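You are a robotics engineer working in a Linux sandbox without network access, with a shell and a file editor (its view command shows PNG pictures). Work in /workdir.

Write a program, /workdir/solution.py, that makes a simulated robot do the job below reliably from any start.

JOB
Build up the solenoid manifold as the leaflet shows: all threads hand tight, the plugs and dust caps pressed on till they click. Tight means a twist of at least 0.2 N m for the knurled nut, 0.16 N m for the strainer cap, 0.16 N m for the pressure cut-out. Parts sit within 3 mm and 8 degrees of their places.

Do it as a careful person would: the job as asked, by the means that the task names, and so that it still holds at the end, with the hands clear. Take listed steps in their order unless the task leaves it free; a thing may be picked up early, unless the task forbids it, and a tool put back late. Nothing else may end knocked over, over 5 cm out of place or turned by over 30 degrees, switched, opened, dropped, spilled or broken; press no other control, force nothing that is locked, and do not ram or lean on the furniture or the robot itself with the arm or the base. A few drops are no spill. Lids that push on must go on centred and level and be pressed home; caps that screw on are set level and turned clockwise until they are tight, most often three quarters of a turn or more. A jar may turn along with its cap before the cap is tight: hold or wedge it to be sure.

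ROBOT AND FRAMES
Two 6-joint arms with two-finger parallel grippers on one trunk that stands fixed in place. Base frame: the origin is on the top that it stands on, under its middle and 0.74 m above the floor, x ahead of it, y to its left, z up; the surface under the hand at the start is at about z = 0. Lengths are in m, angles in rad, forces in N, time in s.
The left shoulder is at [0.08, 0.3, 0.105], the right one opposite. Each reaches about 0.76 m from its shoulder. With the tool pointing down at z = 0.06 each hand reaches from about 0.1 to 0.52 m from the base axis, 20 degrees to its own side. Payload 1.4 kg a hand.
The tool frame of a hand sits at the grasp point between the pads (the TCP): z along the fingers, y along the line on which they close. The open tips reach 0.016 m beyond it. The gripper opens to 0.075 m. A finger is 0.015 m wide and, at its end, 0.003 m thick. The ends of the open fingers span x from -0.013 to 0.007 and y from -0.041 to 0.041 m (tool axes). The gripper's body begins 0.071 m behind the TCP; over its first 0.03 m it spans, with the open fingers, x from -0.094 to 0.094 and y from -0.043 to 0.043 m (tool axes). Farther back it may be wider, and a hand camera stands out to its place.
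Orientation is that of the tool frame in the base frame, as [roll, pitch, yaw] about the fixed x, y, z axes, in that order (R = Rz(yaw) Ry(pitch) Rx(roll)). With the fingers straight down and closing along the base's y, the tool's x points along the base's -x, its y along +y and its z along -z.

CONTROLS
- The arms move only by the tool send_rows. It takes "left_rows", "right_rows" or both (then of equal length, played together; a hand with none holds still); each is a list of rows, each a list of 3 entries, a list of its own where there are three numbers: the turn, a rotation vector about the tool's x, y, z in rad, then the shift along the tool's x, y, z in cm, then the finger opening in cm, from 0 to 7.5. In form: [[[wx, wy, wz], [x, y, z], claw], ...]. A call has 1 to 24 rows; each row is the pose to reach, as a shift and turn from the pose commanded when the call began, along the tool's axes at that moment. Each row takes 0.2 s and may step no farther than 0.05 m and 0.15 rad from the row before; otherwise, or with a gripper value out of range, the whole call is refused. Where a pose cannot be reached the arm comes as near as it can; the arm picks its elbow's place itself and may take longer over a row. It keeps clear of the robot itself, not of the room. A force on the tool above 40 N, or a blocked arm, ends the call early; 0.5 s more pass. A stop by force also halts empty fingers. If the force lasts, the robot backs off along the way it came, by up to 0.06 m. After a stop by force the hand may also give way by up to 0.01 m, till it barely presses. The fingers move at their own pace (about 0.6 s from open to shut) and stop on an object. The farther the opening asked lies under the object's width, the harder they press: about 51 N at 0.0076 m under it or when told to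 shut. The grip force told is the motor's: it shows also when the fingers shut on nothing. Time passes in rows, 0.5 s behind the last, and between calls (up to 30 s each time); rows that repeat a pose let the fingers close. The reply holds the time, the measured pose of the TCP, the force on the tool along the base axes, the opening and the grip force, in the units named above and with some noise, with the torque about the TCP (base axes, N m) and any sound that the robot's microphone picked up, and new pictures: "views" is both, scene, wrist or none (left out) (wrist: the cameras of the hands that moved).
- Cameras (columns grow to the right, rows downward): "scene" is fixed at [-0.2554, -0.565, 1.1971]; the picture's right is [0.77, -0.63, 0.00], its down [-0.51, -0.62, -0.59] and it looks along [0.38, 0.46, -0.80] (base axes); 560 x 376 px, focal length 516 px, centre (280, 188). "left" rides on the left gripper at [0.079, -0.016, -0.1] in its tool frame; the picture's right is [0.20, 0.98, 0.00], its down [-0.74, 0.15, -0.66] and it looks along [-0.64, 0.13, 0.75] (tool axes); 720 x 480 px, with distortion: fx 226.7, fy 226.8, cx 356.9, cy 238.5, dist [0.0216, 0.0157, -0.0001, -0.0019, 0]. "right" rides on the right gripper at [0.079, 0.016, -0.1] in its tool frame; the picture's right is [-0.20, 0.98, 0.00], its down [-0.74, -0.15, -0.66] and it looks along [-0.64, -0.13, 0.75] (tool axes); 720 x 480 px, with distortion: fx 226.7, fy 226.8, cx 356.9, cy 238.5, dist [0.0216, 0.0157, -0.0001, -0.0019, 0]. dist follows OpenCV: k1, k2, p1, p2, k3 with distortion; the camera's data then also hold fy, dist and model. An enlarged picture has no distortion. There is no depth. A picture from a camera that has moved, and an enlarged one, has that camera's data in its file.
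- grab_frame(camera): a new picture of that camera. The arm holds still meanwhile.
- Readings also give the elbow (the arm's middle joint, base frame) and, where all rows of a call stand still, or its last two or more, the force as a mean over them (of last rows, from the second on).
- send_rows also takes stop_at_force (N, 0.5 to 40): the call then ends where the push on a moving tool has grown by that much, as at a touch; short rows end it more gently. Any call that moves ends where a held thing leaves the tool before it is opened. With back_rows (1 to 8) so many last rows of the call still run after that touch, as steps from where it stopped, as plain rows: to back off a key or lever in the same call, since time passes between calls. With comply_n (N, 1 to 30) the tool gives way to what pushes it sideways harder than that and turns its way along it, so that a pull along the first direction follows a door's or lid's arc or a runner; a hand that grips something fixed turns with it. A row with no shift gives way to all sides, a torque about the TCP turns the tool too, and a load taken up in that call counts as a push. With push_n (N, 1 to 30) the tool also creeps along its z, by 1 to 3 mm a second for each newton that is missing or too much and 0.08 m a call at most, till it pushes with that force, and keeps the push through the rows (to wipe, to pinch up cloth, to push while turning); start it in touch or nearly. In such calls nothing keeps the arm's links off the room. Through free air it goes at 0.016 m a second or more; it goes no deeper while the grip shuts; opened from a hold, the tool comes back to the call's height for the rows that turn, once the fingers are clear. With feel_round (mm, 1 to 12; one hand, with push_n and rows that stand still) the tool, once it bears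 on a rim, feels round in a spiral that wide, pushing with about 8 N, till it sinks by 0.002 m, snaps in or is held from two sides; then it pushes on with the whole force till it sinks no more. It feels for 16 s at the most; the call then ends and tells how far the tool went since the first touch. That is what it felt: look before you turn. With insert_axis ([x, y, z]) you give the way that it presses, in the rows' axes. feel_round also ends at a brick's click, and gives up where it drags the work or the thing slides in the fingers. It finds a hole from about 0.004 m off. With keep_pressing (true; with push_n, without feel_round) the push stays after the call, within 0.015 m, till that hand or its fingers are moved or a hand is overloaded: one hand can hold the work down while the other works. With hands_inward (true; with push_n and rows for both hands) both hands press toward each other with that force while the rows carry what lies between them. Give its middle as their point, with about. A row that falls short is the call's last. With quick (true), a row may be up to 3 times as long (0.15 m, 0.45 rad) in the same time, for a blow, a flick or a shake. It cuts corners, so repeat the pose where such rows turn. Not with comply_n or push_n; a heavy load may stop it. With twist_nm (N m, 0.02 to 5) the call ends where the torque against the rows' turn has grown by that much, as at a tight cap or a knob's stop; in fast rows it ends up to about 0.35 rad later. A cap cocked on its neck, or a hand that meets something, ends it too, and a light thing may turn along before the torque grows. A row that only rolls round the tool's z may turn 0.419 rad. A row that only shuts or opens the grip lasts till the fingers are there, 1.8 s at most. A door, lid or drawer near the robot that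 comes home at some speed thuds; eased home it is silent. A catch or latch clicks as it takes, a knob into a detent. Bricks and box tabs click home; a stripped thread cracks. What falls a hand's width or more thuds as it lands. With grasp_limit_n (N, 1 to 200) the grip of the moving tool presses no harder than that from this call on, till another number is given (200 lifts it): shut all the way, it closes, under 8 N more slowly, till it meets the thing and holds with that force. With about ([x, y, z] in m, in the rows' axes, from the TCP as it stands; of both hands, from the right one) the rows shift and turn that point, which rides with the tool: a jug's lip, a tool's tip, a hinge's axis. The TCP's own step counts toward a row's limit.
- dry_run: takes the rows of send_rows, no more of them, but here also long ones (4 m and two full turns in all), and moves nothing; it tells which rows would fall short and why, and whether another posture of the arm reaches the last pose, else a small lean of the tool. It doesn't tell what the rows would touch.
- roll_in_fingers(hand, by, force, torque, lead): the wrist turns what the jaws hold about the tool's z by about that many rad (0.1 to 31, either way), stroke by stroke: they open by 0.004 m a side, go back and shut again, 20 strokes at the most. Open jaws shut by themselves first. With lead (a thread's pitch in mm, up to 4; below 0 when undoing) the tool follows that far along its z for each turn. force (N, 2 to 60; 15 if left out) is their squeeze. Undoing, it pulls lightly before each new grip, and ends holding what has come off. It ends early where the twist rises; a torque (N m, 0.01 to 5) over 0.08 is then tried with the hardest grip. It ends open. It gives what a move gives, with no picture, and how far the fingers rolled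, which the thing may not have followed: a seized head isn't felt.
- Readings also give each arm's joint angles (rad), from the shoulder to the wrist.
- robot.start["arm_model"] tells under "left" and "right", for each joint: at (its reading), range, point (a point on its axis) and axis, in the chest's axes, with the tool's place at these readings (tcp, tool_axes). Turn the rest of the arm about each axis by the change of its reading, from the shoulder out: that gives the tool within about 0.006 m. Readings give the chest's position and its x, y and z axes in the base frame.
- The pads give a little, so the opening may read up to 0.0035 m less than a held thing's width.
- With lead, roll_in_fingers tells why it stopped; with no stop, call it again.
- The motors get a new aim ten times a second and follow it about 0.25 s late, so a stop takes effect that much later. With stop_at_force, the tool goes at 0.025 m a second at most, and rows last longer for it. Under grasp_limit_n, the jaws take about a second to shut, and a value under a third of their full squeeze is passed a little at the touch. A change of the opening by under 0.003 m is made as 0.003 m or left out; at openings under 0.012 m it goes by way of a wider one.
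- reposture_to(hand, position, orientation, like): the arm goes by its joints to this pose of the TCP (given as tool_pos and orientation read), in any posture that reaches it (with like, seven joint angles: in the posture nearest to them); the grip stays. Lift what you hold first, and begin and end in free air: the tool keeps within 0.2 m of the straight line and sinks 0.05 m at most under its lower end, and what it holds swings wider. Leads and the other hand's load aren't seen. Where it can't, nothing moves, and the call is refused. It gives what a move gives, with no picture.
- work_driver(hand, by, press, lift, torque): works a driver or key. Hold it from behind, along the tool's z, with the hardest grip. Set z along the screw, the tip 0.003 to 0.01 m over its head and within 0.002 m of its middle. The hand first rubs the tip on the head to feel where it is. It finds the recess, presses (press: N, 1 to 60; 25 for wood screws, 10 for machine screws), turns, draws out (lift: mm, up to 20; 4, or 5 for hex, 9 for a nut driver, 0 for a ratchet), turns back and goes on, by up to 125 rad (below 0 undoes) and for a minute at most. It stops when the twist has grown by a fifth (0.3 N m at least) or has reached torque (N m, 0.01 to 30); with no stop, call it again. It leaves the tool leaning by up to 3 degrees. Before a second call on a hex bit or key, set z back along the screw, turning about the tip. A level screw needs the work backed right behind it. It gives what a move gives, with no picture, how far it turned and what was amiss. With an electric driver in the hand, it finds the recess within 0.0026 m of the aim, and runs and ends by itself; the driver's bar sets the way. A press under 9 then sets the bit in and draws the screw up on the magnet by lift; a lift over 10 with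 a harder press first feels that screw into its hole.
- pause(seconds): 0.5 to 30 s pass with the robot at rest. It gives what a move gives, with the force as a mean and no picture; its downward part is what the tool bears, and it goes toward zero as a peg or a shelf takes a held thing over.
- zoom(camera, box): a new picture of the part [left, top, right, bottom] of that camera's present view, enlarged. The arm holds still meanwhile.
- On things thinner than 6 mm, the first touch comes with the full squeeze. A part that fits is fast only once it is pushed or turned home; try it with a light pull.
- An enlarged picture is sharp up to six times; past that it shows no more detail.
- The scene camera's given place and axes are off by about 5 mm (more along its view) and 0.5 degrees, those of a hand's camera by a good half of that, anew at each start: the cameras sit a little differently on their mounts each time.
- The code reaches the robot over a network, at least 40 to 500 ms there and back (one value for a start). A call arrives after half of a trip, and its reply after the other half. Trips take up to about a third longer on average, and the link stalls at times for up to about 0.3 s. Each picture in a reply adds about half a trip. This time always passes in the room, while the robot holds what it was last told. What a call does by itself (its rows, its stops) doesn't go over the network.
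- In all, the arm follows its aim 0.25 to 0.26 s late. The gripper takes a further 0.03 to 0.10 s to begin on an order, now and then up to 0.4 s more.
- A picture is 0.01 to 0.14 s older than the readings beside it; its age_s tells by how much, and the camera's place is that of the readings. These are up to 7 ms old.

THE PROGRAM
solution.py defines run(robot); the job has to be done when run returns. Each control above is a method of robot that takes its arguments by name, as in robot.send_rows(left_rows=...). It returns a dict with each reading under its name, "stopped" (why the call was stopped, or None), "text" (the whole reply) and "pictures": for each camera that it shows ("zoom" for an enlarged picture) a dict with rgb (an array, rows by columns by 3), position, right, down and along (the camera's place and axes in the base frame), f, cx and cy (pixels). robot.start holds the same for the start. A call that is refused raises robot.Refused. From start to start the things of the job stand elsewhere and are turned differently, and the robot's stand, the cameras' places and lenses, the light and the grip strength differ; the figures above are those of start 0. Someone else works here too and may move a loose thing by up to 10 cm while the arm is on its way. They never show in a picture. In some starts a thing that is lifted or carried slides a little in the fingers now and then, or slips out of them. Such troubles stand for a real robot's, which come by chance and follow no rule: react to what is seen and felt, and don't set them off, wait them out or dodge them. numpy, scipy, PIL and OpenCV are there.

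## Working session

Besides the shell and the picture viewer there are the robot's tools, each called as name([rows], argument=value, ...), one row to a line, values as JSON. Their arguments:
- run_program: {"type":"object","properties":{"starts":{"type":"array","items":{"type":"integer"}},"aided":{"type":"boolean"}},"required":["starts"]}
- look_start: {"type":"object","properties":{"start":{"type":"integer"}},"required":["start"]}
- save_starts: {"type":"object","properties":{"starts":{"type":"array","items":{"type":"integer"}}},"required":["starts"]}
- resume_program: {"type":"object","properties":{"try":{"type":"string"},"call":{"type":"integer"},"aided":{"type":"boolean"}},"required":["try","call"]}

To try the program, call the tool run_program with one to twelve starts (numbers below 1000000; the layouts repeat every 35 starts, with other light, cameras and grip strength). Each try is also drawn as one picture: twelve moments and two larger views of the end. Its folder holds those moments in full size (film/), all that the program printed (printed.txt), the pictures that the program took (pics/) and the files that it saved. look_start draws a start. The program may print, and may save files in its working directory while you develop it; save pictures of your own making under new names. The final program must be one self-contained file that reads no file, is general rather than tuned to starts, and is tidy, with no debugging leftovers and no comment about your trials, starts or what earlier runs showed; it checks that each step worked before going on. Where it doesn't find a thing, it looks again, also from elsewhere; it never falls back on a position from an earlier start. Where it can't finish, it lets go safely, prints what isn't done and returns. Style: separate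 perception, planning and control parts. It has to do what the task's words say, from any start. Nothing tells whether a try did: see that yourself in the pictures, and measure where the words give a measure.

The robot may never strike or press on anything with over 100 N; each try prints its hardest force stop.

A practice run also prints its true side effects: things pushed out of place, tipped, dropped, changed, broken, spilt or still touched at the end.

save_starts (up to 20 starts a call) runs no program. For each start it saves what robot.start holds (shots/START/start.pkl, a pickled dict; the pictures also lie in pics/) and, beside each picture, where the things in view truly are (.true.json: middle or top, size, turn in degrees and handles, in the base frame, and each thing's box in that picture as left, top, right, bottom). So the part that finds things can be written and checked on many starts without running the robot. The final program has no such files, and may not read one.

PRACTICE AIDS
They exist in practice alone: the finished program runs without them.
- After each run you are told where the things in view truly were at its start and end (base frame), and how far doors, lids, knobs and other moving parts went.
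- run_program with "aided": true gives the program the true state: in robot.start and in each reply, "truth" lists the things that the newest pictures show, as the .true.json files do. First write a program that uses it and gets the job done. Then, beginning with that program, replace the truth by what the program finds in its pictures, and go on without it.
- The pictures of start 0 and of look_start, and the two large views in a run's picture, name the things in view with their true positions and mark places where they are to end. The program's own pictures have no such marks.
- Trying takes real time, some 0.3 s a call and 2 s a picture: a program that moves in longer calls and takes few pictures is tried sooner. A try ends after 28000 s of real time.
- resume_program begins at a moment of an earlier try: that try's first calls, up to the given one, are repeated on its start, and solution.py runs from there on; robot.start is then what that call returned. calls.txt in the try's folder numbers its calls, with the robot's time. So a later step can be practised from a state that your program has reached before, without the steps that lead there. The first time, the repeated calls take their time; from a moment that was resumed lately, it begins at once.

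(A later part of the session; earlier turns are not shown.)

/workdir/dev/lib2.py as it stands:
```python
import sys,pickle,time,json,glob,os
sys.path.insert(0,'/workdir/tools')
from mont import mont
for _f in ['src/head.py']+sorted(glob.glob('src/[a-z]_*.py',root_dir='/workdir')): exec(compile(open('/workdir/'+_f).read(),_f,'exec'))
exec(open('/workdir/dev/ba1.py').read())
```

```bash
cd /workdir && cat src/h_planning.py
```

```text
# =====================================================================================================================
# Planning: free paths, places to look from, and the grasps and stopovers that bring a part to its seat
# =====================================================================================================================

FOLDED = np.array([0, -0.1, 1.6, 1.3, np.pi / 2, 0])
PARKED = FOLDED + [-1.0, 0, 0, 0, 0, 0]
SWEEP = np.array([0.45, 0.45, 0.4, 0.28, 0.22, 0.14])  # The most that any part of the hand moves per radian of a joint.
HOVER = 45 * MM


def swept(turns):
    """About how far (m) the hand moves when the joints turn by these angles."""
    return np.linalg.norm(turns * SWEEP, axis=-1)


def guard_distances(world, tools):
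    """How far, at each of the tool poses, the hand stays outside the zones that the robot guards round its body."""
    centres = GUARDED_BEADS[:, :3] @ tools[:, :3, :3].transpose(0, 2, 1) + tools[:, None, :3, 3]
    zones = [Body(MAST, np.eye(4)), *[Body(GUARDED, model.foot) for model in world.models.values()]]
    apart = clearances(zones, centres.reshape(-1, 3), np.tile(GUARDED_BEADS[:, 3], len(tools)), 0.04)
    return apart.reshape(len(tools), -1).min(1)


class Space:
    """The room in which one arm moves, with its hand at an opening and perhaps a part in it."""

    UNKNOWN_PARTS = 30 * MM  # Paths keep this much farther from the bench, where parts may lie unseen.

    def __init__(self, world, side, gap, without=None, parked=False, extra=()):
        self.world, self.model = world, world.models[side]
        self.obstacles = [*world.obstacles(side, without, parked), *extra]
        self.gap, self.load, self.margin = gap, np.zeros((0, 4)), 0.02 + min(0.03, 2 * world.tool_doubt(side))
        if held := world.held(side):
            corners = apply(world.belief.values[held], held.kind.hull.corners)
            self.load = np.c_[corners, np.full(len(corners), 1 * MM)]

    def distances(self, joints, gap, loaded, most):
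        """For rows of joint readings, how near the arm comes to the bench and how near to anything else."""
        links, tools = self.model.links(joints)
        hand = np.r_[hand_beads(round(gap / MM), self.model.camera_y), self.load[:len(self.load) * loaded]]
        groups = [(tools, hand), *[(links[:, link], spheres) for link, spheres in LIMB_BEADS.items()]]
        centres = np.concatenate([spheres[:, :3] @ frames[:, :3, :3].transpose(0, 2, 1) + frames[:, None, :3, 3]
                                  for frames, spheres in groups], axis=1)
        radii = np.concatenate([spheres[:, 3] for _, spheres in groups])
        apart = clearances(self.obstacles, centres.reshape(-1, 3), np.tile(radii, len(joints)), most)
        apart = apart.reshape(len(joints), -1).min(1)
        # The robot keeps its hand, as wide as when open, off its own shoulder and upper arm.
        hand = hand_beads(round(WIDEST / MM), self.model.camera_y)
        for link, (start, end, radius) in ((0, ((0, 0, 0), (0, 0, 100), 48)), (1, LIMBS[1][0])):
            frames = np.linalg.inv(links[:, link]) @ tools
            local = (hand[:, :3] @ frames[:, :3, :3].transpose(0, 2, 1) + frames[:, None, :3, 3]) / MM
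            own = (np.linalg.norm(local - np.clip(local, start, end), axis=2) - radius) * MM - hand[:, 3]
            apart = np.minimum(apart, own.min(1))
        return (centres[..., 2] - radii).min(1), apart

    def clearance(self, joints):
        """The room that rows of postures leave for travelling."""
        above, apart = self.distances(joints, self.gap, True, self.margin + 0.02)
        guarded = guard_distances(self.world, self.model.chain.forward(joints)) + self.margin - 15 * MM
        return np.min([above - self.UNKNOWN_PARTS, apart, guarded], axis=0)

    @staticmethod
    def along(path, pace):
        """Postures along a path of joint waypoints, at most a pace (m) apart, and how far along each lies."""
        lengths = np.r_[0, np.cumsum(swept(np.diff(path, axis=0)))]
        marks = np.linspace(0, lengths[-1], 2 + int(lengths[-1] / pace))
        return np.array([np.interp(marks, lengths, column) for column in np.transpose(path)]).T, marks

    def passable(self, path, ends, rooms, growth):
        """Whether a path keeps a clearance that grows, from the room at its two ends, with the distance from them."""
        for pace in (0.06, 0.008):
            joints = self.along(path, pace)[0]
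            needed = (rooms + growth * swept(joints[:, None] - ends)).min(1) - 2 * MM
            if (self.clearance(joints) < np.minimum(needed, self.margin)).any():
                return False
        return True

    def exits(self, joints):
        """Ways out of a posture into the open: straight up, toward the folded posture, or both."""
        tool = self.model.links(joints[None])[1][0]
        lifted, room = self.model.inverse(np.array([shifted(tool, height * Z) for height in (0.025, 0.05, 0.08)]))
        for way in ([joints, *lifted[:count]] for count in range(4) if (room[:count] > 0.01).all()):
            folded = np.r_[way[-1][0], FOLDED[1:5], way[-1][5]]
            yield way
            yield from ([*way, way[-1] + share * (folded - way[-1])] for share in (0.25, 0.5, 1))

    def route(self, start, goal):
        """A free path of joint waypoints, or None."""
        ends = np.array([start, goal])
        passable = functools.partial(self.passable, ends=ends, rooms=self.clearance(ends))
        paths = [np.array([*out, *back[::-1]]) for out in self.exits(start) for back in list(self.exits(goal))]
        for path in sorted(paths, key=lambda path: swept(np.diff(path, axis=0)).sum() + 0.01 * len(path))[:150]:
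            if passable(path, growth=0.12):
                return path
        for growth in (0.08, 0.02):
            if path := self.explore(start, goal, functools.partial(passable, growth=growth)):
                return path
        return None

    def explore(self, start, goal, passable):
        """Grows a tree of free steps from either end until the two meet, and cuts the corners of that path."""
        trees, (low, high) = ([[start]], [[goal]]), (self.model.chain.limits + [0.03, -0.03]).T

        def nearest(tree, posture):
            return tree[swept(np.array([way[-1] for way in tree]) - posture).argmin()]

        for turn in range(700):
            tree, other = trees[turn % 2], trees[1 - turn % 2]
            centre = tree[RANDOM.integers(len(tree))][-1]
            stride = RANDOM.random() * (FOLDED - centre) + RANDOM.normal(size=6) * 0.1 / SWEEP
            aim = centre + RANDOM.random() ** 2 * stride
            way = nearest(tree, aim)
            ahead = np.clip(way[-1] + (aim - way[-1]) * min(1, 0.08 / swept(aim - way[-1])), low, high)
            if passable([way[-1], ahead]):
                tree.append([*way, ahead])
                if passable([ahead, nearest(other, ahead)[-1]]):
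                    rest, path = (tree[-1] + nearest(other, ahead)[::-1])[::-1 if turn % 2 else 1][1:], [start]
                    while rest:
                        far = next(k for k in range(len(rest))[::-1] if not k or passable([path[-1], rest[k]]))
                        rest, path = rest[far + 1:], [*path, rest[far]]
                    return path
        return None


def looking_poses(point, distances, pitches=(-30, -15, 0, 15, 30, 45)):
    """Tool poses that have a point a little beyond the finger tips, where the hand's camera sees it."""
    return np.array([pose(point, rot(yaw * DEG * Z) @ rot(pitch * DEG * Y) @ TOOL_DOWN) @ pose(-distance * Z)
                     for yaw in range(0, 360, 15) for pitch in pitches for distance in distances])


def viewpoints(world, side, point, distances, near, without=None):
    """Postures from which a hand's camera has a free and steep view of a point, the nearest to a posture first."""
    space, model = Space(world, side, WIDEST, parked=True), world.models[side]
    tools = looking_poses(point, distances)
    joints, room = model.inverse(tools)
    eyes = (tools @ model.mount)[:, :3, 3]
    steepness = unit(eyes - point)[:, 2]
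    costs = swept(joints - near) + 0.3 * np.maximum(0.8 - steepness, 0)
    bodies = [*world.bodies(without), *world.arm_bodies(other_side(side), PARKED)]
    marks = point + 0.012 * np.array([0 * Z, X, Y, -X, -Y])
    partly_hidden = []
    for k in np.argsort(costs):
        if room[k] > 0.04 and steepness[k] > 0.55 and space.clearance(joints[[k]])[0] > space.margin - 0.01:
            shown = cast(bodies, eyes[k], unit(marks - eyes[k]))[0] > np.linalg.norm(marks - eyes[k], axis=1) - 0.012
            if shown.all():
                yield joints[k]
            elif shown[0]:
                partly_hidden.append((costs[k] - shown.sum(), k))
    yield from (joints[k] for _, k in sorted(partly_hidden))


# A pose at which a part is taken or left, how far it is lifted there, and the step whose seat it is, if any.
Station = collections.namedtuple("Station", "frame lift cost step")


class Hold(collections.namedtuple("Hold", "side station grasp spin opening stroke cost")):
    """A way to hold a part at a station; the stroke is the angle by which the hand can turn it clockwise from there."""

    @property
    def tool(self):
        return self.station.frame @ self.spin @ self.grasp.frame


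def seat_station(world, step):
    return Station(world.seat(step, step.rest), max(step.mouth - step.rest + 10, 22) * MM, 0, step)


class Router:
    """Finds the cheapest chain of pick-ups and set-downs, by either arm, that ends with a part at a station."""

    MOVE = 2.5  # The cost of moving the part once.
    CONTENT = 0.5  # How much worse than hoped a hold may be before others are looked into.
    NOTCH, LONGEST_STROKE = 7.5 * DEG, 2.75

    def __init__(self, world, part, failed=(), extra=()):
        self.world, self.part, self.kind, self.failed = world, part, part.kind, failed
        self.spaces = [Space(world, side, WIDEST, part, True, extra) for side in SIDES]
        self.here, grasps = Station(world.frame(part), HOVER, 0, None), list(part.kind.grasps)
        if part.parent in SIDES:
            grasps.append(part.grasp._replace(frame=inv(world.belief.values[part]), cost=0))
            grasps += [part.grasp._replace(cost=1)] if world.sits_as(part, part.grasp) else []
        self.begin(grasps)

    def begin(self, grasps):
        self.grasps, self.frames = grasps, np.array([grasp.frame for grasp in grasps])
        self.stations, self.costs, self.holds = [], np.zeros((0, 2, len(grasps))), {}
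        self.add([self.here])

    def hopeful_costs(self, station, arm, grasps):
        """By grasps and spins: the tool poses at a station, and their costs if nothing is in the way."""
        tools = station.frame @ self.kind.spins @ self.frames[grasps, None]
        costs, model = np.full(tools.shape[:2], np.inf), self.spaces[arm].model
        level = (np.abs(tools[..., 2, 1]) < 0.42) & (tools[..., 2, 2] < -0.45)
        hand = hand_beads(40, model.camera_y)
        level[level] = (tools[level][:, 2, :3] @ hand[:, :3].T - hand[:, 3]).min(1) + tools[level][:, 2, 3] > 0.5 * MM
        if level.any():
            tilt = np.arccos(-tools[level][:, 2, 2].clip(-1, 1))
            joints, room = model.inverse(tools[level])
            room = np.minimum(room, model.inverse(pose(station.lift * Z) @ tools[level])[1])
            way = swept(joints - self.world.joints[model.side])
            cramped, slanted = (0.045, 12 * DEG) if station.step else (0.02, 60 * DEG)
            costs[level] = (np.where(room > 0.015, cramped / np.abs(room), np.inf) + 0.1 * np.abs(joints[:, 5])
                            + 8 * np.maximum(-0.35 - joints[:, 1], 0) + 30 * tools[level][:, 2, 1] ** 2
                            + 1.5 * np.maximum(joints[:, 0] - 1.2, 0) + (tilt / slanted) ** 2
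                            + 3 * (1 - guard_distances(self.world, tools[level]) / 0.04) ** 2
                            + np.minimum(way, 0.3) * (3 if station is self.here else 0.5))
        return tools, costs + np.array([self.grasps[k].cost for k in grasps])[:, None]

    def add(self, stations):
        every = np.arange(len(self.grasps))
        self.stations += stations
        costs = [[self.hopeful_costs(station, arm, every)[1].min(1) for arm in range(2)] for station in stations]
        self.costs = np.r_[self.costs, np.reshape(costs, (-1, 2, len(every)))]

    def failed_twice(self, side, tool):
        tools = [hold.tool for hold in self.failed if hold.side == side]
        return sum((separation(tool, other) < (0.012, 12 * DEG)).all() for other in tools) > 1

    def check(self, index, arm, grasp):
        """The best hold with a grasp at a station, now with regard to what is in the way."""
        station, space, width = self.stations[index], self.spaces[arm], self.grasps[grasp].width
        tools, costs = (values[0] for values in self.hopeful_costs(station, arm, [grasp]))
        best = Hold(SIDES[arm], station, self.grasps[grasp], None, WIDEST, 0, np.inf)
        if station.step and station.step.method == "screw":
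            return self.for_turning(best, space, costs.min())
        in_hand = self.part.parent in SIDES and grasp >= len(self.kind.grasps)
        for spin in np.argsort(costs):
            if costs[spin] >= best.cost:
                break
            tool = tools[spin]
            if self.failed_twice(best.side, tool):
                continue
            heights = np.linspace(0, station.lift, 5)
            joints = space.model.inverse(np.array([shifted(tool, height * Z) for height in heights]))[0]
            shut = space.distances(joints[:1], width - 3 * MM, False, 0.012)[1][0] if station.step else np.inf
            for play in (4 * MM,) if station.step else (9 * MM, 5 * MM, 3 * MM):
                opening = min(width + 2 * play, WIDEST)
                above, apart = (values.min() for values in space.distances(joints, opening, False, 0.012))
                fingers = hand_beads(round(opening / MM), space.model.camera_y)
                own = clearances([Body(self.kind.hull, inv(tool) @ station.frame)], fingers[:, :3], fingers[:, 3], 0.01)
                if above < 0.5 * MM or (own.min() < 0 and not in_hand) or shut < 0.3 * MM:
                    break
                cost = costs[spin] + 3 * (1 - min(apart, play + 2 * MM, 10 * MM) / (10 * MM)) ** 2 + 0.6 * MM / above
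                if apart > 0.5 * MM and cost < best.cost:
                    best = best._replace(spin=self.kind.spins[spin], opening=opening, cost=cost)
                if apart > play:
                    break
        return best

    def for_turning(self, hold, space, cost):
        """The hold from which the hand can make the longest clockwise stroke."""
        station, opening = hold.station, hold.grasp.width + 8 * MM
        spins = np.array([pose(turn=-angle * Z) for angle in np.arange(0, 2 * np.pi - 0.01, self.NOTCH)])
        tools, free = station.frame @ spins @ hold.grasp.frame, np.full(len(spins), np.isfinite(cost))
        for height in ((station.step.seat - station.step.rest) * MM, station.lift):
            joints, room = space.model.inverse(pose(height * Z) @ tools)
            free &= (room > 0.025) & (np.abs(joints[:, 5]) < 1.9)
            if free.any():
                free[free] = space.distances(joints[free], opening, False, 0.012)[1] > 3.5 * MM
        strokes = np.array([0 if self.failed_twice(hold.side, tool) else (np.roll(free, -k).argmin() - 1) * self.NOTCH
                            for k, tool in enumerate(tools)]).clip(0, self.LONGEST_STROKE)
        best = (strokes - 0.05 * np.abs(joints[:, 5])).argmax()
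        if strokes[best] < 0.35:
            return hold
        return hold._replace(spin=spins[best], opening=opening, stroke=strokes[best],
                             cost=cost + 0.5 + 1.2 / strokes[best] ** 2)

    def best_hold(self, index):
        """The best hold at one station with any grasp, or None."""
        best = None
        for arm, grasp in sorted(np.ndindex(self.costs.shape[1:]), key=lambda link: self.costs[index][link]):
            if self.costs[index, arm, grasp] >= (best.cost if best else np.inf):
                break
            hold = self.check(index, arm, grasp)
            best = hold if hold.cost < (best.cost if best else np.inf) else best
        return best

    def breed(self, arm, width):
        """Shallow or off-centre grasps of a width, each square and askew, bred for the room that the askew one has."""
        space, tip = Space(self.world, SIDES[arm], WIDEST, parked=True), pose(TIP * Z)
        most = np.array([4 * MM, 0, min(6 * MM, self.kind.height / 4), 12 * DEG, 5 * DEG, 15 * DEG])
        wide = [k for k, grasp in enumerate(self.grasps) if grasp.width == width]
        tools, costs = self.hopeful_costs(self.here, arm, wide)
        tools, lifts = tools[np.isfinite(costs)], np.array([pose(height * Z) for height in np.linspace(0, HOVER, 5)])
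        shares = np.zeros((len(tools), 6))
        for scatter in (0.6, 0.3, 0.3, 0.2, 0.1) if len(tools) else ():
            parents = RANDOM.integers(len(tools), size=int(1000 * scatter))
            tools, shares = tools[parents], np.clip(RANDOM.normal(shares[parents], scatter), -1, (1, 1, 0, 1, 1, 1))
            tried = tools @ np.array([nudged(tip, share * most) for share in shares]) @ inv(tip)
            joints, room = space.model.inverse(np.concatenate(lifts[:, None] @ tried))
            room = np.min([*space.distances(joints, width + 6 * MM, False, 0.012), 0.1 * (room - 0.015)], axis=0)
            best = np.argsort(0.3 * MM * (shares ** 2).sum(1) - room.reshape(len(lifts), -1).min(0))[:20]
            tools, shares = tools[best], shares[best]
        return [[Grasp(frame @ nudged(tip, share * most * free) @ inv(tip), width, 0.3 * share @ share)
                 for free in ((1, 0, 1, 0, 1, 0), 1)] for frame, share in zip(inv(self.here.frame) @ tools, shares)]

    def pick_up(self):
        """The best hold where the part lies, or None; if need be, one that is shallow, off centre or askew."""
        self.begin(self.kind.grasps)
        if hold := self.best_hold(0):
            return hold
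        widths = sorted({grasp.width for grasp in self.grasps})
        if pairs := [pair for arm in range(2) for width in widths for pair in self.breed(arm, width)]:
            self.begin([askew for _, askew in pairs])
            if hold := self.best_hold(0):
                grasp = next(square for square, askew in pairs if askew is hold.grasp)
                return hold._replace(grasp=grasp, spin=hold.spin @ hold.grasp.frame @ inv(grasp.frame))
        return None

    def cheapest(self, goals):
        """The cheapest chain by the present costs, as (station, arm, grasp) for each pick-up and set-down."""
        arrive = np.full(len(self.stations), np.inf)
        carry = np.full(self.costs.shape[1:], np.inf)
        extra = np.array([station.cost for station in self.stations])
        if self.part.parent in SIDES:
            carry[SIDES.index(self.part.parent), len(self.kind.grasps):] = 0
        else:
            arrive[0] = 0
        layers, best = [], (np.inf, [])
        for _ in range(5):
            taken = None
            if np.isfinite(arrive).any():
                totals = arrive[:, None, None] + self.costs + self.MOVE
                carry, taken = totals.min(0), totals.argmin(0)
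            totals = (carry + self.costs).reshape(len(arrive), -1)
            arrive = totals.min(1) + extra
            layers.append((taken, totals.argmin(1)))
            station = goals[arrive[goals].argmin()]
            if arrive[station] < best[0]:
                best = (arrive[station], [])
                for taken, brought in layers[::-1]:
                    hold = divmod(brought[station], len(self.grasps))
                    best[1].insert(0, (station, *hold))
                    if taken is not None:
                        station = taken[hold]
                        best[1].insert(0, (station, *hold))
            arrive[[0, *goals]] = np.inf
            if np.isinf(arrive).all():
                break
        return best

    def solve(self, goals):
        """Checks only what lies on the cheapest chain, until that chain holds."""
        while True:
            cost, chain = self.cheapest(goals)
            unchecked = [link for link in chain if link not in self.holds]
            if not unchecked:
                return cost, [self.holds[link] for link in chain]
            for link in unchecked:
                self.holds[link] = self.check(*link)
                self.costs[link] = max(self.holds[link].cost - self.CONTENT, self.costs[link] - 0.2)
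                if np.isinf(self.costs[link]):
                    break

    def stopovers(self, toward, upright=0.0):
        """Stations on the free bench on the way to a place, with a bonus for those where the part stands upright."""
        world, here = self.world, self.here.frame[:3, 3]
        spots = GRID[::7, ::7].reshape(-1, 3)
        reach = np.min([np.linalg.norm(spots[:, :2] - model.chain.base, axis=1) for model in world.models.values()], 0)
        spots = spots[(reach > 0.16) & (reach < 0.42) & (spots[:, 0] > 0.07) & (np.abs(spots[:, 1]) < 0.55)]
        free = clearances(self.spaces[0].obstacles, spots, np.zeros(len(spots)), 0.12) - self.kind.hull.radius
        costs = (0.012 / np.maximum(free, 1e-4) + np.linalg.norm(spots - here, axis=1)
                 + np.linalg.norm(spots - toward, axis=1))
        chosen = []
        for k in np.argsort(costs):
            apart = 0.045 if abs(spots[k, 1]) < 0.08 else 0.08
            if free[k] > 0.015 and all(np.linalg.norm(spots[k] - spots[other]) > apart for other in chosen):
                chosen.append(k)
        chosen = sorted(chosen, key=lambda k: costs[k] - 0.5 * (abs(spots[k, 1]) < 0.08))[:14]
        return [Station(frame, HOVER, costs[k] + upright * (frame[2, 2] < 0.9), None) for k in chosen
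                for frame in resting_frames(self.kind, spots[k] * (1, 1, 0), self.kind.rests, 30)]

    def put_away(self):
        """The holds that bring the part to a free place; one that sits too deep in the hand is let go just over it."""
        places = self.stopovers(self.here.frame[:3, 3], 2 * self.MOVE)
        for drop in (0, 4 * MM, 10 * MM, 20 * MM) if self.part.parent in SIDES else (0,):
            self.add([place._replace(frame=shifted(place.frame, drop * Z)) for place in places])
            if holds := self.solve(list(range(1, len(self.stations))))[1]:
                return holds
        return []

    def plan(self, step=None):
        """The holds that bring the part to a step's seat, or to any free place on the bench; empty if none do."""
        if self.part.parent == "bench" and not self.best_hold(0):
            return list(filter(None, [self.pick_up()]))
        if step is None:
            return self.put_away()
        self.add([seat_station(self.world, step)])
        if self.part.step is step and self.here.frame[2, 2] > np.cos(20 * DEG):
            return list(filter(None, [self.best_hold(1)]))
        cost, holds = self.solve([1])
        if cost < 2 * self.MOVE + 2 - self.MOVE * (self.part.parent in SIDES):
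            return holds
        places = self.stopovers(self.stations[1].frame[:3, 3])
        if self.kind is RING:  # A slanted hand that lays a ring flat has to let go just over the bench.
            places += [place._replace(frame=shifted(place.frame, 4 * MM * Z), cost=place.cost + 1.5)
                       for place in places if place.frame[2, 2] > 0.9]
        self.add(places)
        return self.solve([1])[1]
```

```bash
cd /workdir && sed -n 95,270p src/d_vision.py; cat dev/confirm_test.py; cat dev/mk.py | head -90
```

```text
            nearer = far < depth[near[which]]
            which = near[which[nearer]]
            depth[which], colour[which] = far[nearer], solid.colour
            normal[which] = solid.normals[face[nearer]] @ body.frame[:3, :3].T
    return depth, colour, normal


class Outline:
    """Points along the edges of a body that should show in a view, with the colours on their two sides."""

    def __init__(self, view, body, others, most=600):
        local_eye = apply(inv(body.frame), view.eye)
        ends = np.concatenate([solid.corners[solid.edges[solid.outline(local_eye)]]
                               for solid in body.shape.solids if solid.sharp])
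        ends = ends[(apply(inv(view.camera) @ body.frame, ends)[..., 2] > 0.02).all(1)]
        tips = view.project(apply(body.frame, ends))
        seen = ((tips.max(1) > 0) & (tips.min(1) < view.size)).all(1)
        ends, tips = ends[seen], tips[seen]
        lengths = np.linalg.norm(tips[:, 1] - tips[:, 0], axis=1)
        marks = np.arange(1, lengths.sum(), np.clip(lengths.sum() / (4 * most), 3, 8))
        edge = np.searchsorted(np.cumsum(lengths), marks)
        share = (np.cumsum(lengths)[edge] - marks) / lengths[edge]
        points = ends[edge, 1] + share[:, None] * (ends[edge, 0] - ends[edge, 1])
        pixels = view.project(apply(body.frame, points))
        across = unit(tips[edge, 1] - tips[edge, 0]) @ [[0, 1], [-1, 0]]
        rays = view.rays([pixels, pixels - 1.5 * across, pixels + 1.5 * across])
        depth, colour, normal = (a.reshape(3, len(points), *a.shape[1:])
                                 for a in cast([body, *others, *view.robot], view.eye, rays))
        folded = ((normal[1] * normal[2]).sum(1) < 0.85) & (colour[1] != DARK)
        shown = (view.inside(pixels, 5) & (depth[0] > np.linalg.norm(points - local_eye, axis=1) - 0.6 * MM)
                 & ((colour[1] != colour[2]) | folded))
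        self.view, self.points, self.across, self.colours = view, points[shown], across[shown], colour[1:, shown]
        self.pixels, self.weights = pixels[shown], np.where(colour[1] != colour[2], 1, 0.2)[shown]

    def strength(self, shifts):
        """Points by shifts: how much the picture looks like each edge that far from where it is expected."""
        view, across = self.view, self.across[:, None]
        pixels = self.pixels[:, None] + shifts
        before, after = (sum(cv2.remap(view.tone, (pixels + side * across + k * across @ [[0, 1], [-1, 0]])
                                       .astype(np.float32), None, cv2.INTER_LINEAR, borderMode=cv2.BORDER_REPLICATE)
                             for k in (-0.8, 0.8)) for side in (-1, 1))
        step = (after - before) / ((after + before) / 2 + 50)
        mean = step.mean(2)
        contrast = np.sqrt(mean ** 2 + 3 * ((step - mean[..., None]) ** 2).sum(2))
        suited = [0.25 + 0.75 * view.suits(colour[:, None], pixels + side * across)
                  for colour, side in zip(self.colours, (-2.5, 2.5))]
        return contrast, suited[0] * suited[1]

    def best_shift(self, reach):
        """The shift of the whole outline in the picture that suits it best, and how well."""
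        steps = np.linspace(-reach, reach, 2 * int(min(reach / 2, 14)) + 1)
        shifts = np.stack(np.meshgrid(steps, steps), -1).reshape(-1, 2)
        contrast, suited = self.strength(shifts)
        merit = (np.minimum(contrast / 0.15, 1) * suited).mean(0) * (1 - 0.1 * ((shifts / reach) ** 2).sum(1))
        return shifts[merit.argmax()], merit.max()

    def offsets(self, reach):
        """How far across each point the real edge lies, and how sure that is."""
        steps = np.arange(-reach - 1, reach + 2)
        contrast, suited = self.strength(steps[:, None] * self.across[:, None])
        left, middle, right = contrast[:, :-2], contrast[:, 1:-1], contrast[:, 2:]
        offset = steps[1:-1] + np.clip(0.5 * (right - left) / (2 * middle - right - left + 1e-9), -0.5, 0.5)
        peak = ((middle >= left) & (middle > right)) * suited[:, 1:-1]
        best = (peak * np.minimum(middle, 0.4) ** 0.7 * np.exp(-(offset / reach) ** 2)).argmax(1)
        rows = np.arange(len(best))
        return offset[rows, best], (np.minimum(1, middle / 0.15) * peak)[rows, best]

    def gradient(self, frame):
        """How far each point moves across its edge in the picture for a step of the body's frame."""
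        view, world = self.view, apply(frame, self.points)
        local = apply(inv(view.camera), world)
        slope = np.c_[self.across, -(self.across * local[:, :2]).sum(1) / local[:, 2]] * view.f / local[:, 2:]
        slope = slope @ view.camera[:3, :3].T
        return np.c_[slope, np.cross(world - frame[:3, 3], slope)]


# The quality is the share of the expected edges that is seen; the last two tell that for each point on them.
Fit = collections.namedtuple("Fit", "frame quality information count pixels seen")


def fit(view, body, others, spread, reach, start=None):
    """The pose that suits a body's edges best, given the covariance of its present one and a search width (px)."""
    prior, frame = np.linalg.inv(spread), body.frame if start is None else start
    result = Fit(frame, 0.0, np.zeros((6, 6)), 0, np.zeros((0, 2)), np.zeros(0))
    for width in ([reach, 10] if reach > 12 else [reach] if reach > 6 else []) + [6, 4, 3, 3]:
        outline = Outline(view, Body(body.shape, frame), others)
        if len(outline.points) < 12:
            return result
        if width > 6:
            offset, sure = outline.across @ outline.best_shift(width)[0], np.ones(len(outline.points))
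        else:
            offset, sure = outline.offsets(width)
        slope, step = outline.gradient(frame), np.zeros(6)
        worth = min(0.5, 60 / len(offset)) / max(1, width / 3) ** 2
        outlying, pull = max(1, width / 3) * (100 if width > 6 else 1), prior @ difference(frame, body.frame)
        for _ in range(6):
            weights = worth * sure / (1 + ((offset - slope @ step) / outlying) ** 2) ** 2
            information = slope.T @ (slope * weights[:, None])
            step = np.linalg.solve(information + prior, slope.T @ (weights * offset) - pull)
        frame = nudged(frame, step)
        seen = sure * (np.abs(offset - slope @ step) < 1.3)
        result = Fit(frame, np.average(seen, weights=outline.weights), information, len(offset), outline.pixels, seen)
    return result


def best_fit(view, body, others, spread, reach, enough, starts=(None,), retries=0):
    """The best of the fits from some starts, and from random ones as long as none is of enough quality."""
    fits = [fit(view, body, others, spread, reach if start is None else 10, start) for start in starts]
    while retries and max(found.quality for found in fits) < enough:
        start = nudged(body.frame, np.linalg.cholesky(spread) @ RANDOM.normal(size=6))
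        fits.append(fit(view, body, others, spread, reach, start))
        retries -= 1
    best = max(fits, key=lambda found: found.quality * min(found.count, 60))
    return fit(view, body, others, spread, 6, best.frame)


def evidence(one, other):
    """How much the edges that one fit has and another has not speak for it."""
    own = np.linalg.norm(one.pixels[:, None] - other.pixels, axis=2).min(1, initial=np.inf) > 2.5
    return (one.seen[own] - 0.3).sum() / (one.count + other.count + 1)


def explained(suits, expected):
    """For each cell of a grid, how well its colour suits a class that is expected in it or next to it."""
    return np.max([suits[c] * cv2.dilate(np.uint8(expected == c), np.ones((3, 3))) for c in np.unique(expected)], 0)


Match = collections.namedtuple("Match", "frame gain quality shown")


def match(view, shape, frames, others, reach):
    """Renders poses of a shape and slides them over the picture by up to reach (m); gives the best of each.

    The gain is the area (square mm) that the shape explains better than the other bodies and the bench do."""
    middle = apply(frames[0], shape.middle)
    cell, half = shape.radius / 17, 21
    slide, pitch = int(reach / cell) + 1, cell * view.scale(middle)
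    steps = np.arange(-half - slide, half + slide + 1) * pitch
    pixels = view.project(middle) + np.stack(np.meshgrid(steps, steps), -1)
    depth, behind, _ = cast([*others, *view.robot], view.eye, view.rays(pixels))
    depth, behind = depth.reshape(pixels.shape[:2]), behind.reshape(pixels.shape[:2])
    shown = view.inside(pixels) & (depth > np.linalg.norm(middle - view.eye) - min(shape.radius, 0.03))
    suits = sum(view.suits(slice(None), pixels + pitch * np.array(corner))
                for corner in itertools.product((-0.25, 0.25), repeat=2)) / 4
    known, square = explained(suits, behind), np.ones((3, 3))
    rays = view.rays(pixels[slide:-slide, slide:-slide])
    drawn = np.array([cast([Body(shape, frame)], view.eye, rays, blank=-1)[1] for frame in frames])
    inner = drawn >= 0
    rim = np.array([cv2.dilate(np.uint8(mask).reshape(2 * half + 1, -1), square, iterations=3).ravel()
                    for mask in inner]) & ~inner

    def total(values, masks):
        windows = np.lib.stride_tricks.sliding_window_view(np.float32(values * shown), (2 * half + 1,) * 2)
        return windows.reshape(-1, masks.shape[1]) @ np.float32(masks.T)

    agreed = sum(total(suits[c], drawn == c) for c in np.unique(drawn[inner]))
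    area, stray = total(1, inner), total(1 - known, rim)
    gain = (agreed - total(known, inner) - 0.5 * stray) * (cell / MM) ** 2
    quality = np.minimum(agreed / (area + 1), 1 - stray / (total(1, rim) + 1))
    matches = []
    for k, best in enumerate(gain.argmax(0)):
        centre = apply(frames[k], shape.middle)
        shift = (np.array(divmod(best, 2 * slide + 1))[::-1] - slide) * pitch
        moved = shifted(frames[k], view.on_plane(view.project(centre) + shift, centre[2])[0] - centre)
        matches.append(Match(moved, gain[best, k], quality[best, k], area[best, k] / (inner[k].sum() + 1)))
    return sorted(matches, key=lambda found: -found.gain)


def presence(view, body, others):
    """From -1 to 1: how much better the picture's colours suit the scene with a body than without it."""
    steps = np.linspace(-1, 1, 41) * body.shape.radius * view.scale(body.middle)
    pixels = view.project(body.middle) + np.stack(np.meshgrid(steps, steps), -1).reshape(-1, 2)
    pixels = pixels[view.inside(pixels)]
    there, gone = (cast([*bodies, *others, *view.robot], view.eye, view.rays(pixels))[1] for bodies in ([body], []))
    telling = (there != gone) & (there != ANY) & (gone != ANY)
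    return (view.suits(there, pixels) - view.suits(gone, pixels))[telling].sum() / (telling.sum() + 60)
# confirm_test.py RUN start:calls -> identify as confirm does, with the believed part
import sys
exec(open('/workdir/dev/mk.py').read())
ims=[]
_ev=evidence
def evidence(a,b):
    e=_ev(a,b); print('   ev %.3f q%.2f n%d'%(e,a.quality,a.count),end=''); return e
for a in sys.argv[2:]:
    s,ns=a.split(':'); R=Run('/workdir/runs/%s_start%s'%(sys.argv[1],s))
    for n in map(int,ns.split(',')):
        for S in [x for x in R.rec['sights'] if x['call']==n][:1]:
            w,v=view_from(R,snap_at(R,n)); K=KB[S['kind']]
            p=next((p for p in w.loose(S['place'],0.03) if p.kind is K),None)
            class E: world=w
            f=Finder(E).identify(v,S['place'],[K],0.018,p)
            print('\n',s,n,K.name,f.frame[2,:3].round(1),'m%.0f q%.2f'%(f.merit,f.quality),'was %.2f'%S['quality'],'raw %.2f'%(f.fit.quality if f.fit else 0),v.name,(apply(f.frame,K.hull.middle)/MM).round(1))
            im=v.rgb.copy()
            if f.fit:
                for q,ok in zip(f.fit.pixels,f.fit.seen): cv2.circle(im,(int(round(q[0])),int(round(q[1]))),1,(0,255,0) if ok>0.3 else (255,0,255),-1)
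            c=np.int32(v.project(apply(f.frame,K.hull.middle))); h=int(2*K.shape.radius*v.scale(f.frame[:3,3])); im=np.pad(im,((h,h),(h,h),(0,0)))[c[1]:c[1]+2*h,c[0]:c[0]+2*h]
            im=cv2.resize(im,(300,300),interpolation=cv2.INTER_CUBIC); cv2.putText(im,'%s:%d'%(s,n),(5,20),0,0.6,(0,255,255),2); ims.append(im)
mont(ims,'/workdir/pics/a.png',min(5,len(ims)),300)
exec(open('/workdir/dev/rl.py').read())
KB={k.name:k for k in KINDS}
def world_from(R,snap):
    w=World(R.rec['start'])
    w.joints.update(snap.get('all_joints') or snap['joints']); w.gaps.update(snap['gaps'])
    for k,v in snap['values'].items(): w.belief.values[k]=v.copy()
    w.belief.covariance*=0.003
    tiny=spread_of(1*MM,0.5*DEG)
    for name,parent,f in snap['things']:
        t=w.manifold if name=='manifold' else w.leaflet if name=='leaflet' else next(p for p in w.missing() if p.kind.name==name)
        w.put(t,parent,inv(w.origin(parent).frame)@f,tiny)
        if parent in SIDES: t.grasp=t.kind.grasps[0]
        if parent=='manifold' and t.kind:
            t.step=min((s for s in STEPS if s.kind is t.kind),key=lambda s:np.linalg.norm(w.seat(s,s.seat)[:3,3]-f[:3,3]))
    return w
def view_from(R,snap,w=None):
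    w=w or world_from(R,snap); v=R.view(snap); v.name=snap['name']
    v.robot=[b for side in SIDES for b in w.arm_bodies(side) if side!=v.name or b.shape not in (HAND,LIMB_SHAPES[4])]
    if v.name in SIDES: v.robot.append(Body(PALM,w.origin(v.name).frame))
    return w,v
def snap_at(R,call): return next(s for s in R.rec['snaps'] if s['call']==call)
def hold_s(h): return "%s(%.3f %.3f) t%d o%.0f c%.1f" % (h.side[0], *h.tool[:2, 3], np.arccos(-h.tool[2, 2].clip(-1, 1)) / DEG * np.sign(h.tool[2, 0]), (h.opening - h.grasp.width) * 500, h.cost) + (" s%.1f" % h.stroke if h.stroke else "")
PAL={WOOD:(200,165,110),DARK:(30,30,30),SLATE:(80,80,90),LIGHT:(215,215,215),STEEL:(150,150,150),BRASS:(190,150,40),COPPER:(200,110,60),RED:(200,30,30),GREEN:(30,130,60),BLUE:(40,60,200),ANY:(120,60,140)}
def draw(bodies,centre,span=0.25,n=360,eye=None):
    """a ray-cast picture of bodies, from above unless an eye is given"""
    centre=np.asarray(centre,float); eye=centre+np.array([-1e-3,0,1.5]) if eye is None else np.asarray(eye,float)
    a=unit(centre-eye); r=unit(np.cross(a,Z)); d=np.cross(a,r); g=np.linspace(-span/2,span/2,n)
    rays=unit((centre+g[None,:,None]*r+g[:,None,None]*d-eye).reshape(-1,3)); dep=np.full(len(rays),np.inf); im=np.full((len(rays),3),235.)*(1,0.9,0.75)
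    for b in bodies:
        F=inv(b.frame); e=apply(F,eye); rr=rays@F[:3,:3].T
        for s in b.shape.solids:
            k,t,f=s.hit(e,rr); m=t<dep[k]; k,t,f=k[m],t[m],f[m]; dep[k]=t
            im[k]=np.array(PAL[s.colour])*(0.65+0.35*np.abs((s.normals[f]@b.frame[:3,:3].T)@unit(np.array([-.4,.3,.8]))))[:,None]
    im=im.reshape(n,n,3); D=np.minimum(dep,9).reshape(n,n); edge=(np.abs(np.diff(D,axis=0,prepend=D[:1]))>0.004)|(np.abs(np.diff(D,axis=1,prepend=D[:,:1]))>0.004); im[edge]*=0.4
    return im.astype(np.uint8)
def stage_world(d,stage='inspected'):
    R=Run(d); return world_from(R,pickle.load(open(R.d+'/stages.pkl','rb'))[stage])
def why(w,p,step=None,top=6):
    """for the hopeful holds at the part's place (or seat): what is nearest"""
    r=Router(w,p)
    if step: r.add([seat_station(w,step)])
    st=r.stations[-1]; rows=[]
    names={id(MANIFOLD):'manifold',id(HOLDER):'holder',id(LEAFLET_HULL):'leaflet',id(MAST):'mast',id(PEDESTAL):'pedestal',id(FOOT_PLATE):'foot',**{id(k.hull):k.name for k in KINDS}}
    for arm in range(2):
        sp=r.spaces[arm]; tools,costs=r.hopeful_costs(st,arm,np.arange(len(r.grasps)))
        for g,s in np.argwhere(np.isfinite(costs)):
            J=sp.model.inverse(np.array([shifted(tools[g,s],h*Z) for h in np.linspace(0,st.lift,5)]))[0]; op=r.grasps[g].width+6*MM
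            ab,ap=sp.distances(J,op,False,0.012); rows.append((min(ap.min(),0.02),arm,g,s,ab.min(),J,op,tools[g,s]))
    rows.sort(key=lambda x:-x[0]); print(p.kind.name,(w.middle(p)/MM).round(),'hopeful',len(rows))
    for ap,arm,g,s,ab,J,op,t in rows[:top]:
        sp=r.spaces[arm]; O=sp.obstacles; res=[]
        for b in [None]+O:
            sp.obstacles=[b] if b else []; d=sp.distances(J,op,False,0.012)[1]; res.append((d.min(),names.get(id(b.shape),'arm') if b else 'self',int(d.argmin())))
        sp.obstacles=O; best=min(res,key=lambda x:x[0]+(x[1]!='self')*1e-6)
        print('  ',SIDES[arm][0],'w%.0f'%(r.grasps[g].width/MM),'tilt %.0f'%(np.arccos(-t[2,2])/DEG*np.sign(t[2,0])),'J',J[0].round(2),'apart %.1f above %.1f'%(ap/MM,ab/MM),best[1:])
    return rows
def part_at(w,p): return w.loose(np.r_[p,0]*MM)[0]
```

```bash
cd /workdir && cat dev/seg.sh; dev/seg.sh 040 179 17 "" 170 | head -150
```

```text
#!/bin/bash
# seg.sh run start step [pattern] [width]
awk "/#### step $3 /{a=1} a{print} a&&/#### done/{exit}" /workdir/runs/$1_start$2/log.txt | grep -E "${4:-==|TROUBLE|plan}" | sed 's/ < do < build.*//; s/{.grasp_limit_n.: \([0-9]*\)}/G\1/; s/  */ /g' | cut -c1-${5:-150}
 plan coil plug cpu 3.1 r(0.164 -0.058) t0 o9 c1.3 | r(0.159 -0.147) t0 o9 c0.7 | r(0.170 -0.154) t37 o9 c1.3 | r(0.165 0.079) t-52 o9 c1.3 | l(0.172 0.087) t0 o9 c0.3 | 
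== inspect coil plug [167.5 -51.7 12.5] 2141s
 plan coil plug cpu 3.1 r(0.161 -0.059) t0 o9 c0.7 | r(0.159 -0.147) t0 o9 c0.7 | r(0.170 -0.154) t37 o9 c1.3 | r(0.165 0.079) t-52 o9 c1.3 | l(0.172 0.087) t0 o9 c0.3 | 
== grasp coil plug [164.6 -52.7 12.5] 2153s
 plan coil plug cpu 3.1 r(0.158 -0.148) t0 o9 c0.4 | r(0.170 -0.154) t37 o9 c1.3 | r(0.165 0.079) t-52 o9 c1.3 | l(0.172 0.087) t0 o9 c0.3 | l(0.300 0.179) t0 o4 c0.9
== carry coil plug [163.5 -53.5 52.5] 2172s
== set_down coil plug [ 166.5 -145.1 57.6] 2178s
 plan coil plug cpu 2.9 r(0.170 -0.154) t37 o9 c2.0 | r(0.165 0.079) t-52 o9 c1.3 | l(0.172 0.087) t0 o9 c0.3 | l(0.300 0.179) t0 o4 c0.9
== inspect coil plug [ 165. -144. 12.5] 2189s
 plan coil plug cpu 2.9 r(0.169 -0.149) t37 o9 c1.7 | r(0.165 0.079) t-52 o9 c1.3 | l(0.172 0.087) t0 o9 c0.3 | l(0.300 0.179) t0 o4 c0.9
== grasp coil plug [ 163.9 -139.7 12.5] 2196s
 plan coil plug cpu 2.8 r(0.165 0.080) t-52 o9 c1.0 | l(0.172 0.087) t0 o9 c0.3 | l(0.300 0.179) t0 o4 c0.9
== carry coil plug [ 163.3 -139.7 55.3] 2220s
== set_down coil plug [165.7 85.1 66.7] 2230s
 plan coil plug cpu 0.0 l(0.172 0.087) t0 o9 c1.1 | l(0.300 0.179) t0 o4 c0.9
== inspect coil plug [165. 87. 18.] 2239s
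 plan coil plug cpu 0.0 l(0.169 0.090) t-17 o9 c0.8 | l(0.300 0.179) t0 o4 c0.9
== grasp coil plug [167.9 90.3 18.1] 2249s
 plan coil plug cpu 0.0 l(0.299 0.179) t0 o4 c0.9
== carry coil plug [167.2 91.8 59.5] 2267s
== fit_on coil plug [293.2 180.9 112.9] 2270s
== looks_seated coil plug [293. 180.2 87. ] 2332s
 plan coil plug cpu 0.0 l(0.300 0.179) t0 o4 c0.9
== grasp coil plug [292.9 180.1 87. ] 2344s
== fit_on coil plug [292.9 180.1 87. ] 2362s
== looks_seated coil plug [292.9 180.1 87. ] 2408s
 plan coil plug cpu 0.0 l(0.300 0.179) t0 o4 c0.9
== grasp coil plug [292.9 180.1 87. ] 2419s
== fit_on coil plug [292.9 180.3 87. ] 2433s
== looks_seated coil plug [292.9 180.1 87. ] 2478s
 plan coil plug cpu 0.0 l(0.300 0.179) t0 o4 c0.9
== grasp coil plug [292.9 180.1 87. ] 2489s
!! TROUBLE the coil plug has moved < grasp < bring
 plan coil plug cpu 0.0 l(0.300 0.179) t0 o4 c0.8
== grasp coil plug [293.5 179.9 94.8] 2493s
== fit_on coil plug [293.6 180.8 94.8] 2510s
== looks_seated coil plug [292.9 180.1 87. ] 2555s
```

```bash
cd /workdir && cat dev/logging_layer.py; cat dev/rl.py; cat dev/digest.py
```

```text
# ---- development logging ----
import sys, pickle, time, traceback, builtins, os
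np.set_printoptions(precision=4, suppress=True, linewidth=200)
_LOG = open("log.txt", "w", buffering=1)
_REC, _FITS, _SNAPS, _SIGHTS = [], [], [], []
def say(*a): _LOG.write(" ".join(str(x) for x in a) + "\n")
def print(*a, **k): say("##", *a); builtins.print(*a, **k)
def mmdeg(d): return " ".join("%.1f" % a for a in np.r_[d[:3] / MM, d[3:] / DEG])
def name_of(shape):
    return next((k.name for k in KINDS if k.shape is shape), "manifold" if shape is MANIFOLD else "leaflet" if shape is LEAFLET else "seal ring" if shape.soft else "fingers")
class Spy:
    def __init__(s, robot): s.r, s.start, s.n, s.clock, s.truth = robot, robot.start, 0, 0, []
    def __getattr__(s, name):
        f = getattr(s.r, name)
        if name == "Refused": return f
        def call(**kw):
            r = f(**kw); s.n += 1; s.clock = r.get("clock", s.clock)
            _REC.append((name, kw, {k: v for k, v in r.items() if k != "pictures"},
                         {c: {k: v for k, v in p.items() if k != "rgb"} for c, p in (r.get("pictures") or {}).items()}))
            if r.get("truth"): s.truth = r["truth"].get("things", []) if isinstance(r["truth"], dict) else r["truth"]
            side = "left" if "left_rows" in kw or kw.get("hand") == "left" else "right"
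            if name not in ("zoom", "grab_frame", "dry_run"):
                extra = [l for l in r["text"].split("\n") if l.strip() and not l.lstrip().startswith(("left_", "right_", "clock", "chest", "left joints", "right joints", "stopped"))]
                say("[%d %.0fs]" % (s.n, s.clock), name[:4], side[0], len(kw.get(side + "_rows", [])), {k: v for k, v in kw.items() if "rows" not in k} or "",
                    "gap %.1f" % (r[side + "_grip_width"] * 1000), "g", r[side + "_finger_force"], "F", r[side + "_contact_force"], "T", r[side + "_torque"], (r["stopped"] or "")[:90], " / ".join(extra)[:300])
            else: say("[%d]" % s.n, name, kw.get("camera"))
            return r
        return call
def snapshot(world):
    return dict(joints=dict(world.joints), gaps=dict(world.gaps), values={k: v.copy() for k, v in world.belief.values.items() if not isinstance(k, Thing)},
        things=[(name_of(t.shape), t.parent, world.frame(t)) for t in (world.manifold, world.leaflet, *world.parts) if t.parent])
def _note(self, view, shape, best, step, surprise):
    say("    fit", view.name, name_of(shape), "q%.2f n%d s%.1f |" % (best.quality, best.count, surprise), mmdeg(step))
    _FITS.append(dict(call=view.call, camera=view.camera, wood=view.wood, white=view.white, shape=name_of(shape), frame=best.frame, quality=best.quality, count=best.count, surprise=surprise, name=view.name, step=step,
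        information=best.information, **{**snapshot(self.world), "all_joints": dict(self.world.joints), "joints": view.joints}))
_best_fit = best_fit
def best_fit(view, body, others, spread, *a):
    best, caller = _best_fit(view, body, others, spread, *a), sys._getframe(1)
    if caller.f_code.co_name == "measure":
        step = difference(best.frame, body.frame)
        _note(caller.f_locals["self"], view, body.shape, best, step, step @ np.linalg.solve(spread, step))
    return best
def _wrap(cls, name, before=None, after=None):
    f = getattr(cls, name)
    def g(self, *a, **k):
        if before: before(self, *a, **k)
        t = time.process_time(); r = f(self, *a, **k)
        if after: after(self, r, time.process_time() - t, *a, **k)
        return r
    setattr(cls, name, g)
def _adopted(self, view, t, *a, **k):
    view.call = self.robot.n; _SNAPS.append(dict(call=view.call, name=view.name, camera=view.camera, wood=view.wood, white=view.white, **snapshot(self.world)))
_wrap(Eyes, "adopt", after=_adopted)
def _identified(self, f, t, view, place, *a, **k):
    say("    cand", view.call, (place[:2] * 1000).round(), f.kind.name, "up", f.frame[2, :3].round() + 0, "m%.0f q%.2f %s cpu %.1f" % (f.merit, f.quality, "" if f.flat else "LEAN", t))
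    _SIGHTS.append(dict(call=view.call, place=place, kind=f.kind.name, frame=f.frame, merit=f.merit, quality=f.quality, flat=f.flat))
_wrap(Finder, "identify", after=_identified)
_presence = presence
def presence(view, body, others):
    p = _presence(view, body, others); say("    presence", name_of(body.shape), "%.2f" % p); return p
_wrap(Arm, "glide", after=lambda self, r, t, tool, *a, **k: say("    miss", mmdeg(difference(self.tool, tool))))
_wrap(Arm, "travel", after=lambda self, r, t, goal, *a, **k: say("    arrive", ((self.joints - goal) * 1000).round(), "cpu %.1f" % t))
def _hold(h): return "%s(%.3f %.3f) t%d o%.0f c%.1f" % (h.side[0], *h.tool[:2, 3], np.arccos(-h.tool[2, 2].clip(-1, 1)) / DEG * np.sign(h.tool[2, 0]), (h.opening - h.grasp.width) * 500, h.cost) + (" s%.1f" % h.stroke if h.stroke else "")
_wrap(Router, "plan", after=lambda self, H, t, *a, **k: say("  plan", self.kind.name, "cpu %.1f" % t, " | ".join(map(_hold, H))))
for _c, _n in [(Scout, "inspect"), (Scout, "looks_seated")] + [(Handler, n) for n in ("grasp", "carry", "set_down", "fit_on", "clear", "make_room")]:
    _wrap(_c, _n, before=lambda self, *a, _n=_n, **k: (lambda part: say("==", _n, part.kind.name, part.parent and (self.world.middle(part) * 1000).round(1), "%.0fs" % self.eyes.robot.clock))(next(x for x in a if isinstance(x, Thing))))
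_wrap(Scout, "search", before=lambda self, *a, **k: say("== search", k, [p.kind.name for p in self.world.missing()]), after=lambda self, r, t, *a, **k: say("== searched; missing", [p.kind.name for p in self.world.missing()]))
def truth_near(robot, point):
    T = [t for t in robot.truth if "centre" in t and np.linalg.norm((np.array(t["centre"]) - point)[:2]) < 0.025 and t["centre"][2] > 0.03]
    return " ; ".join("%s %s y%s t%s %s" % (t["name"], t["centre"], t["yaw"], t["tilt"], t["foot_top_z"]) for t in T[-9:])
def _at(self, tag):
    f = inv(self.world.seat(self.step, 0)) @ self.arm.tool @ self.in_hand
    say("    AT", tag, (f[:3, 3] / MM).round(1), "tilt", (f[:2, 2] / DEG).round(1), "turn %.2f" % self.turn)
for _n in ("hover", "lower", "stir", "press", "stroke", "regrip", "poke"):
    _wrap(Seating, _n, before=(lambda self, *a, **k: _at(self, "caught")) if _n == "stir" else None, after=None if _n == "poke" else lambda self, r, t, *a, _n=_n, **k: _at(self, "%s %s" % (_n, "" if r is None else r)))
def _seated(self, r, t, side, part):
    f = self.world.belief.values[part]
    say("  SEATED", part.kind.name, r, (f[:3, 3] / MM).round(1), (rotvec(f) / DEG).round(1), "sd %.1f" % (np.sqrt(self.world.belief.spread(self.world.belief.pose(part))[2, 2]) / MM), "TRUTH", truth_near(self.robot, self.world.middle(part)))
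_wrap(Scout, "looks_seated", after=_seated)
_wrap(Job, "do", before=lambda self, step: say("#### step", STEPS.index(step) + 1, step.kind.name, "%.0fs" % self.scout.robot.clock), after=lambda self, r, t, step: (say("#### done", step.kind.name, r, "cpu %.0f" % t), dump(self)))
_wrap(Trouble, "__init__", before=lambda self, *a: say("!! TROUBLE", str(a[0])[:100], "<", " < ".join(f.name for f in traceback.extract_stack()[::-1] if f.name not in ("g", "<lambda>"))[:110]))
def dump(job):
    pickle.dump(dict(start=job.scout.robot.start, calls=_REC, fits=_FITS, snaps=_SNAPS, sights=_SIGHTS, end=snapshot(job.world)), open("rec.pkl", "wb"))
def run(robot):
    job = Job(Spy(robot))
    try:
        try: job.build()
        except Trouble as trouble: print(f"Gave up: {trouble}.")
        finally: job.finish()
    except Exception: print(traceback.format_exc()[-700:])
    print("end %.0fs cpu %.0f" % (job.scout.robot.clock, time.process_time())); dump(job)
exec(open('/workdir/dev/lib2.py').read())
from PIL import Image
class Run:
    def __init__(s,d):
        s.d=d=glob.glob('/workdir/runs/'+d+'*')[0] if not os.path.isdir(d) else d
        s.rec=pickle.load(open(d+'/rec.pkl','rb')); s.calls=s.rec['calls']; s.fits=s.rec['fits']
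        z=sorted(glob.glob(d+'/pics/*_zoom.png'),key=lambda f:int(os.path.basename(f).split('_')[0])); n=[i+1 for i,c in enumerate(s.calls) if c[0]=='zoom']
        s.files=dict(zip(n,z)); assert not z or len(n)<=len(z),(len(n),len(z))
    def rgb(s,n): return np.array(Image.open(s.files[n]).convert('RGB'))
    def pic(s,n): return dict(s.calls[n-1][3]['zoom'],rgb=s.rgb(n))
    def view(s,f):
        v=View(s.pic(f['call'])); v.camera=f['camera']; v.wood=f['wood']; v.white=f.get('white',np.full(3,255.)); return v
    def sheet(s,ns,out,cols=3,w=480):
        ims=[]
        for n in ns:
            im=s.rgb(n).copy(); cv2.putText(im,str(n),(5,30),0,1,(0,255,255),2); ims.append(im)
        mont(ims,out,cols,w)
SHAPES={k.name:k.shape for k in KINDS}; SHAPES.update(manifold=MANIFOLD,leaflet=LEAFLET)
import sys,glob,re,collections
for d in sorted(glob.glob('/workdir/runs/%s_*'%sys.argv[1]),key=lambda d:int(d.split('start')[1])):
    step='prep'; out=[]; t0=0; ev=collections.Counter(); n=collections.Counter()
    def flush():
        if ev or n['fit_on']>1 or n['grasp']>3 or n['clear'] or n['search']>(step=='prep'):
            out.append('   %s: g%d f%d c%d s%d %s'%(step,n['grasp'],n['fit_on'],n['clear'],n['search'],'; '.join('%s%s'%(k,' x%d'%v if v>1 else '') for k,v in ev.items())))
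        ev.clear(); n.clear()
    for l in open(d+'/log.txt'):
        if l.startswith('#### step'): flush(); step=' '.join(l.split()[2:-1])
        elif l.startswith('#### done'):
            if 'False' in l: ev['UNCONFIRMED']+=1
            flush(); step='after '+step.split()[0]
        elif l.startswith('== '): n[l.split()[1]]+=1
        elif l.startswith('!! TROUBLE') and 'torque grew' not in l:
            a,b=l[11:].split(' < ',1); ev[re.sub(r'^the ','',a.strip())[:70]+' <'+b.split(' < ')[0]]+=1
        elif l.startswith('## ') : ev[l.strip()[3:60]]+=1
    flush(); print(d.split('_')[-1]); print('\n'.join(out))
```

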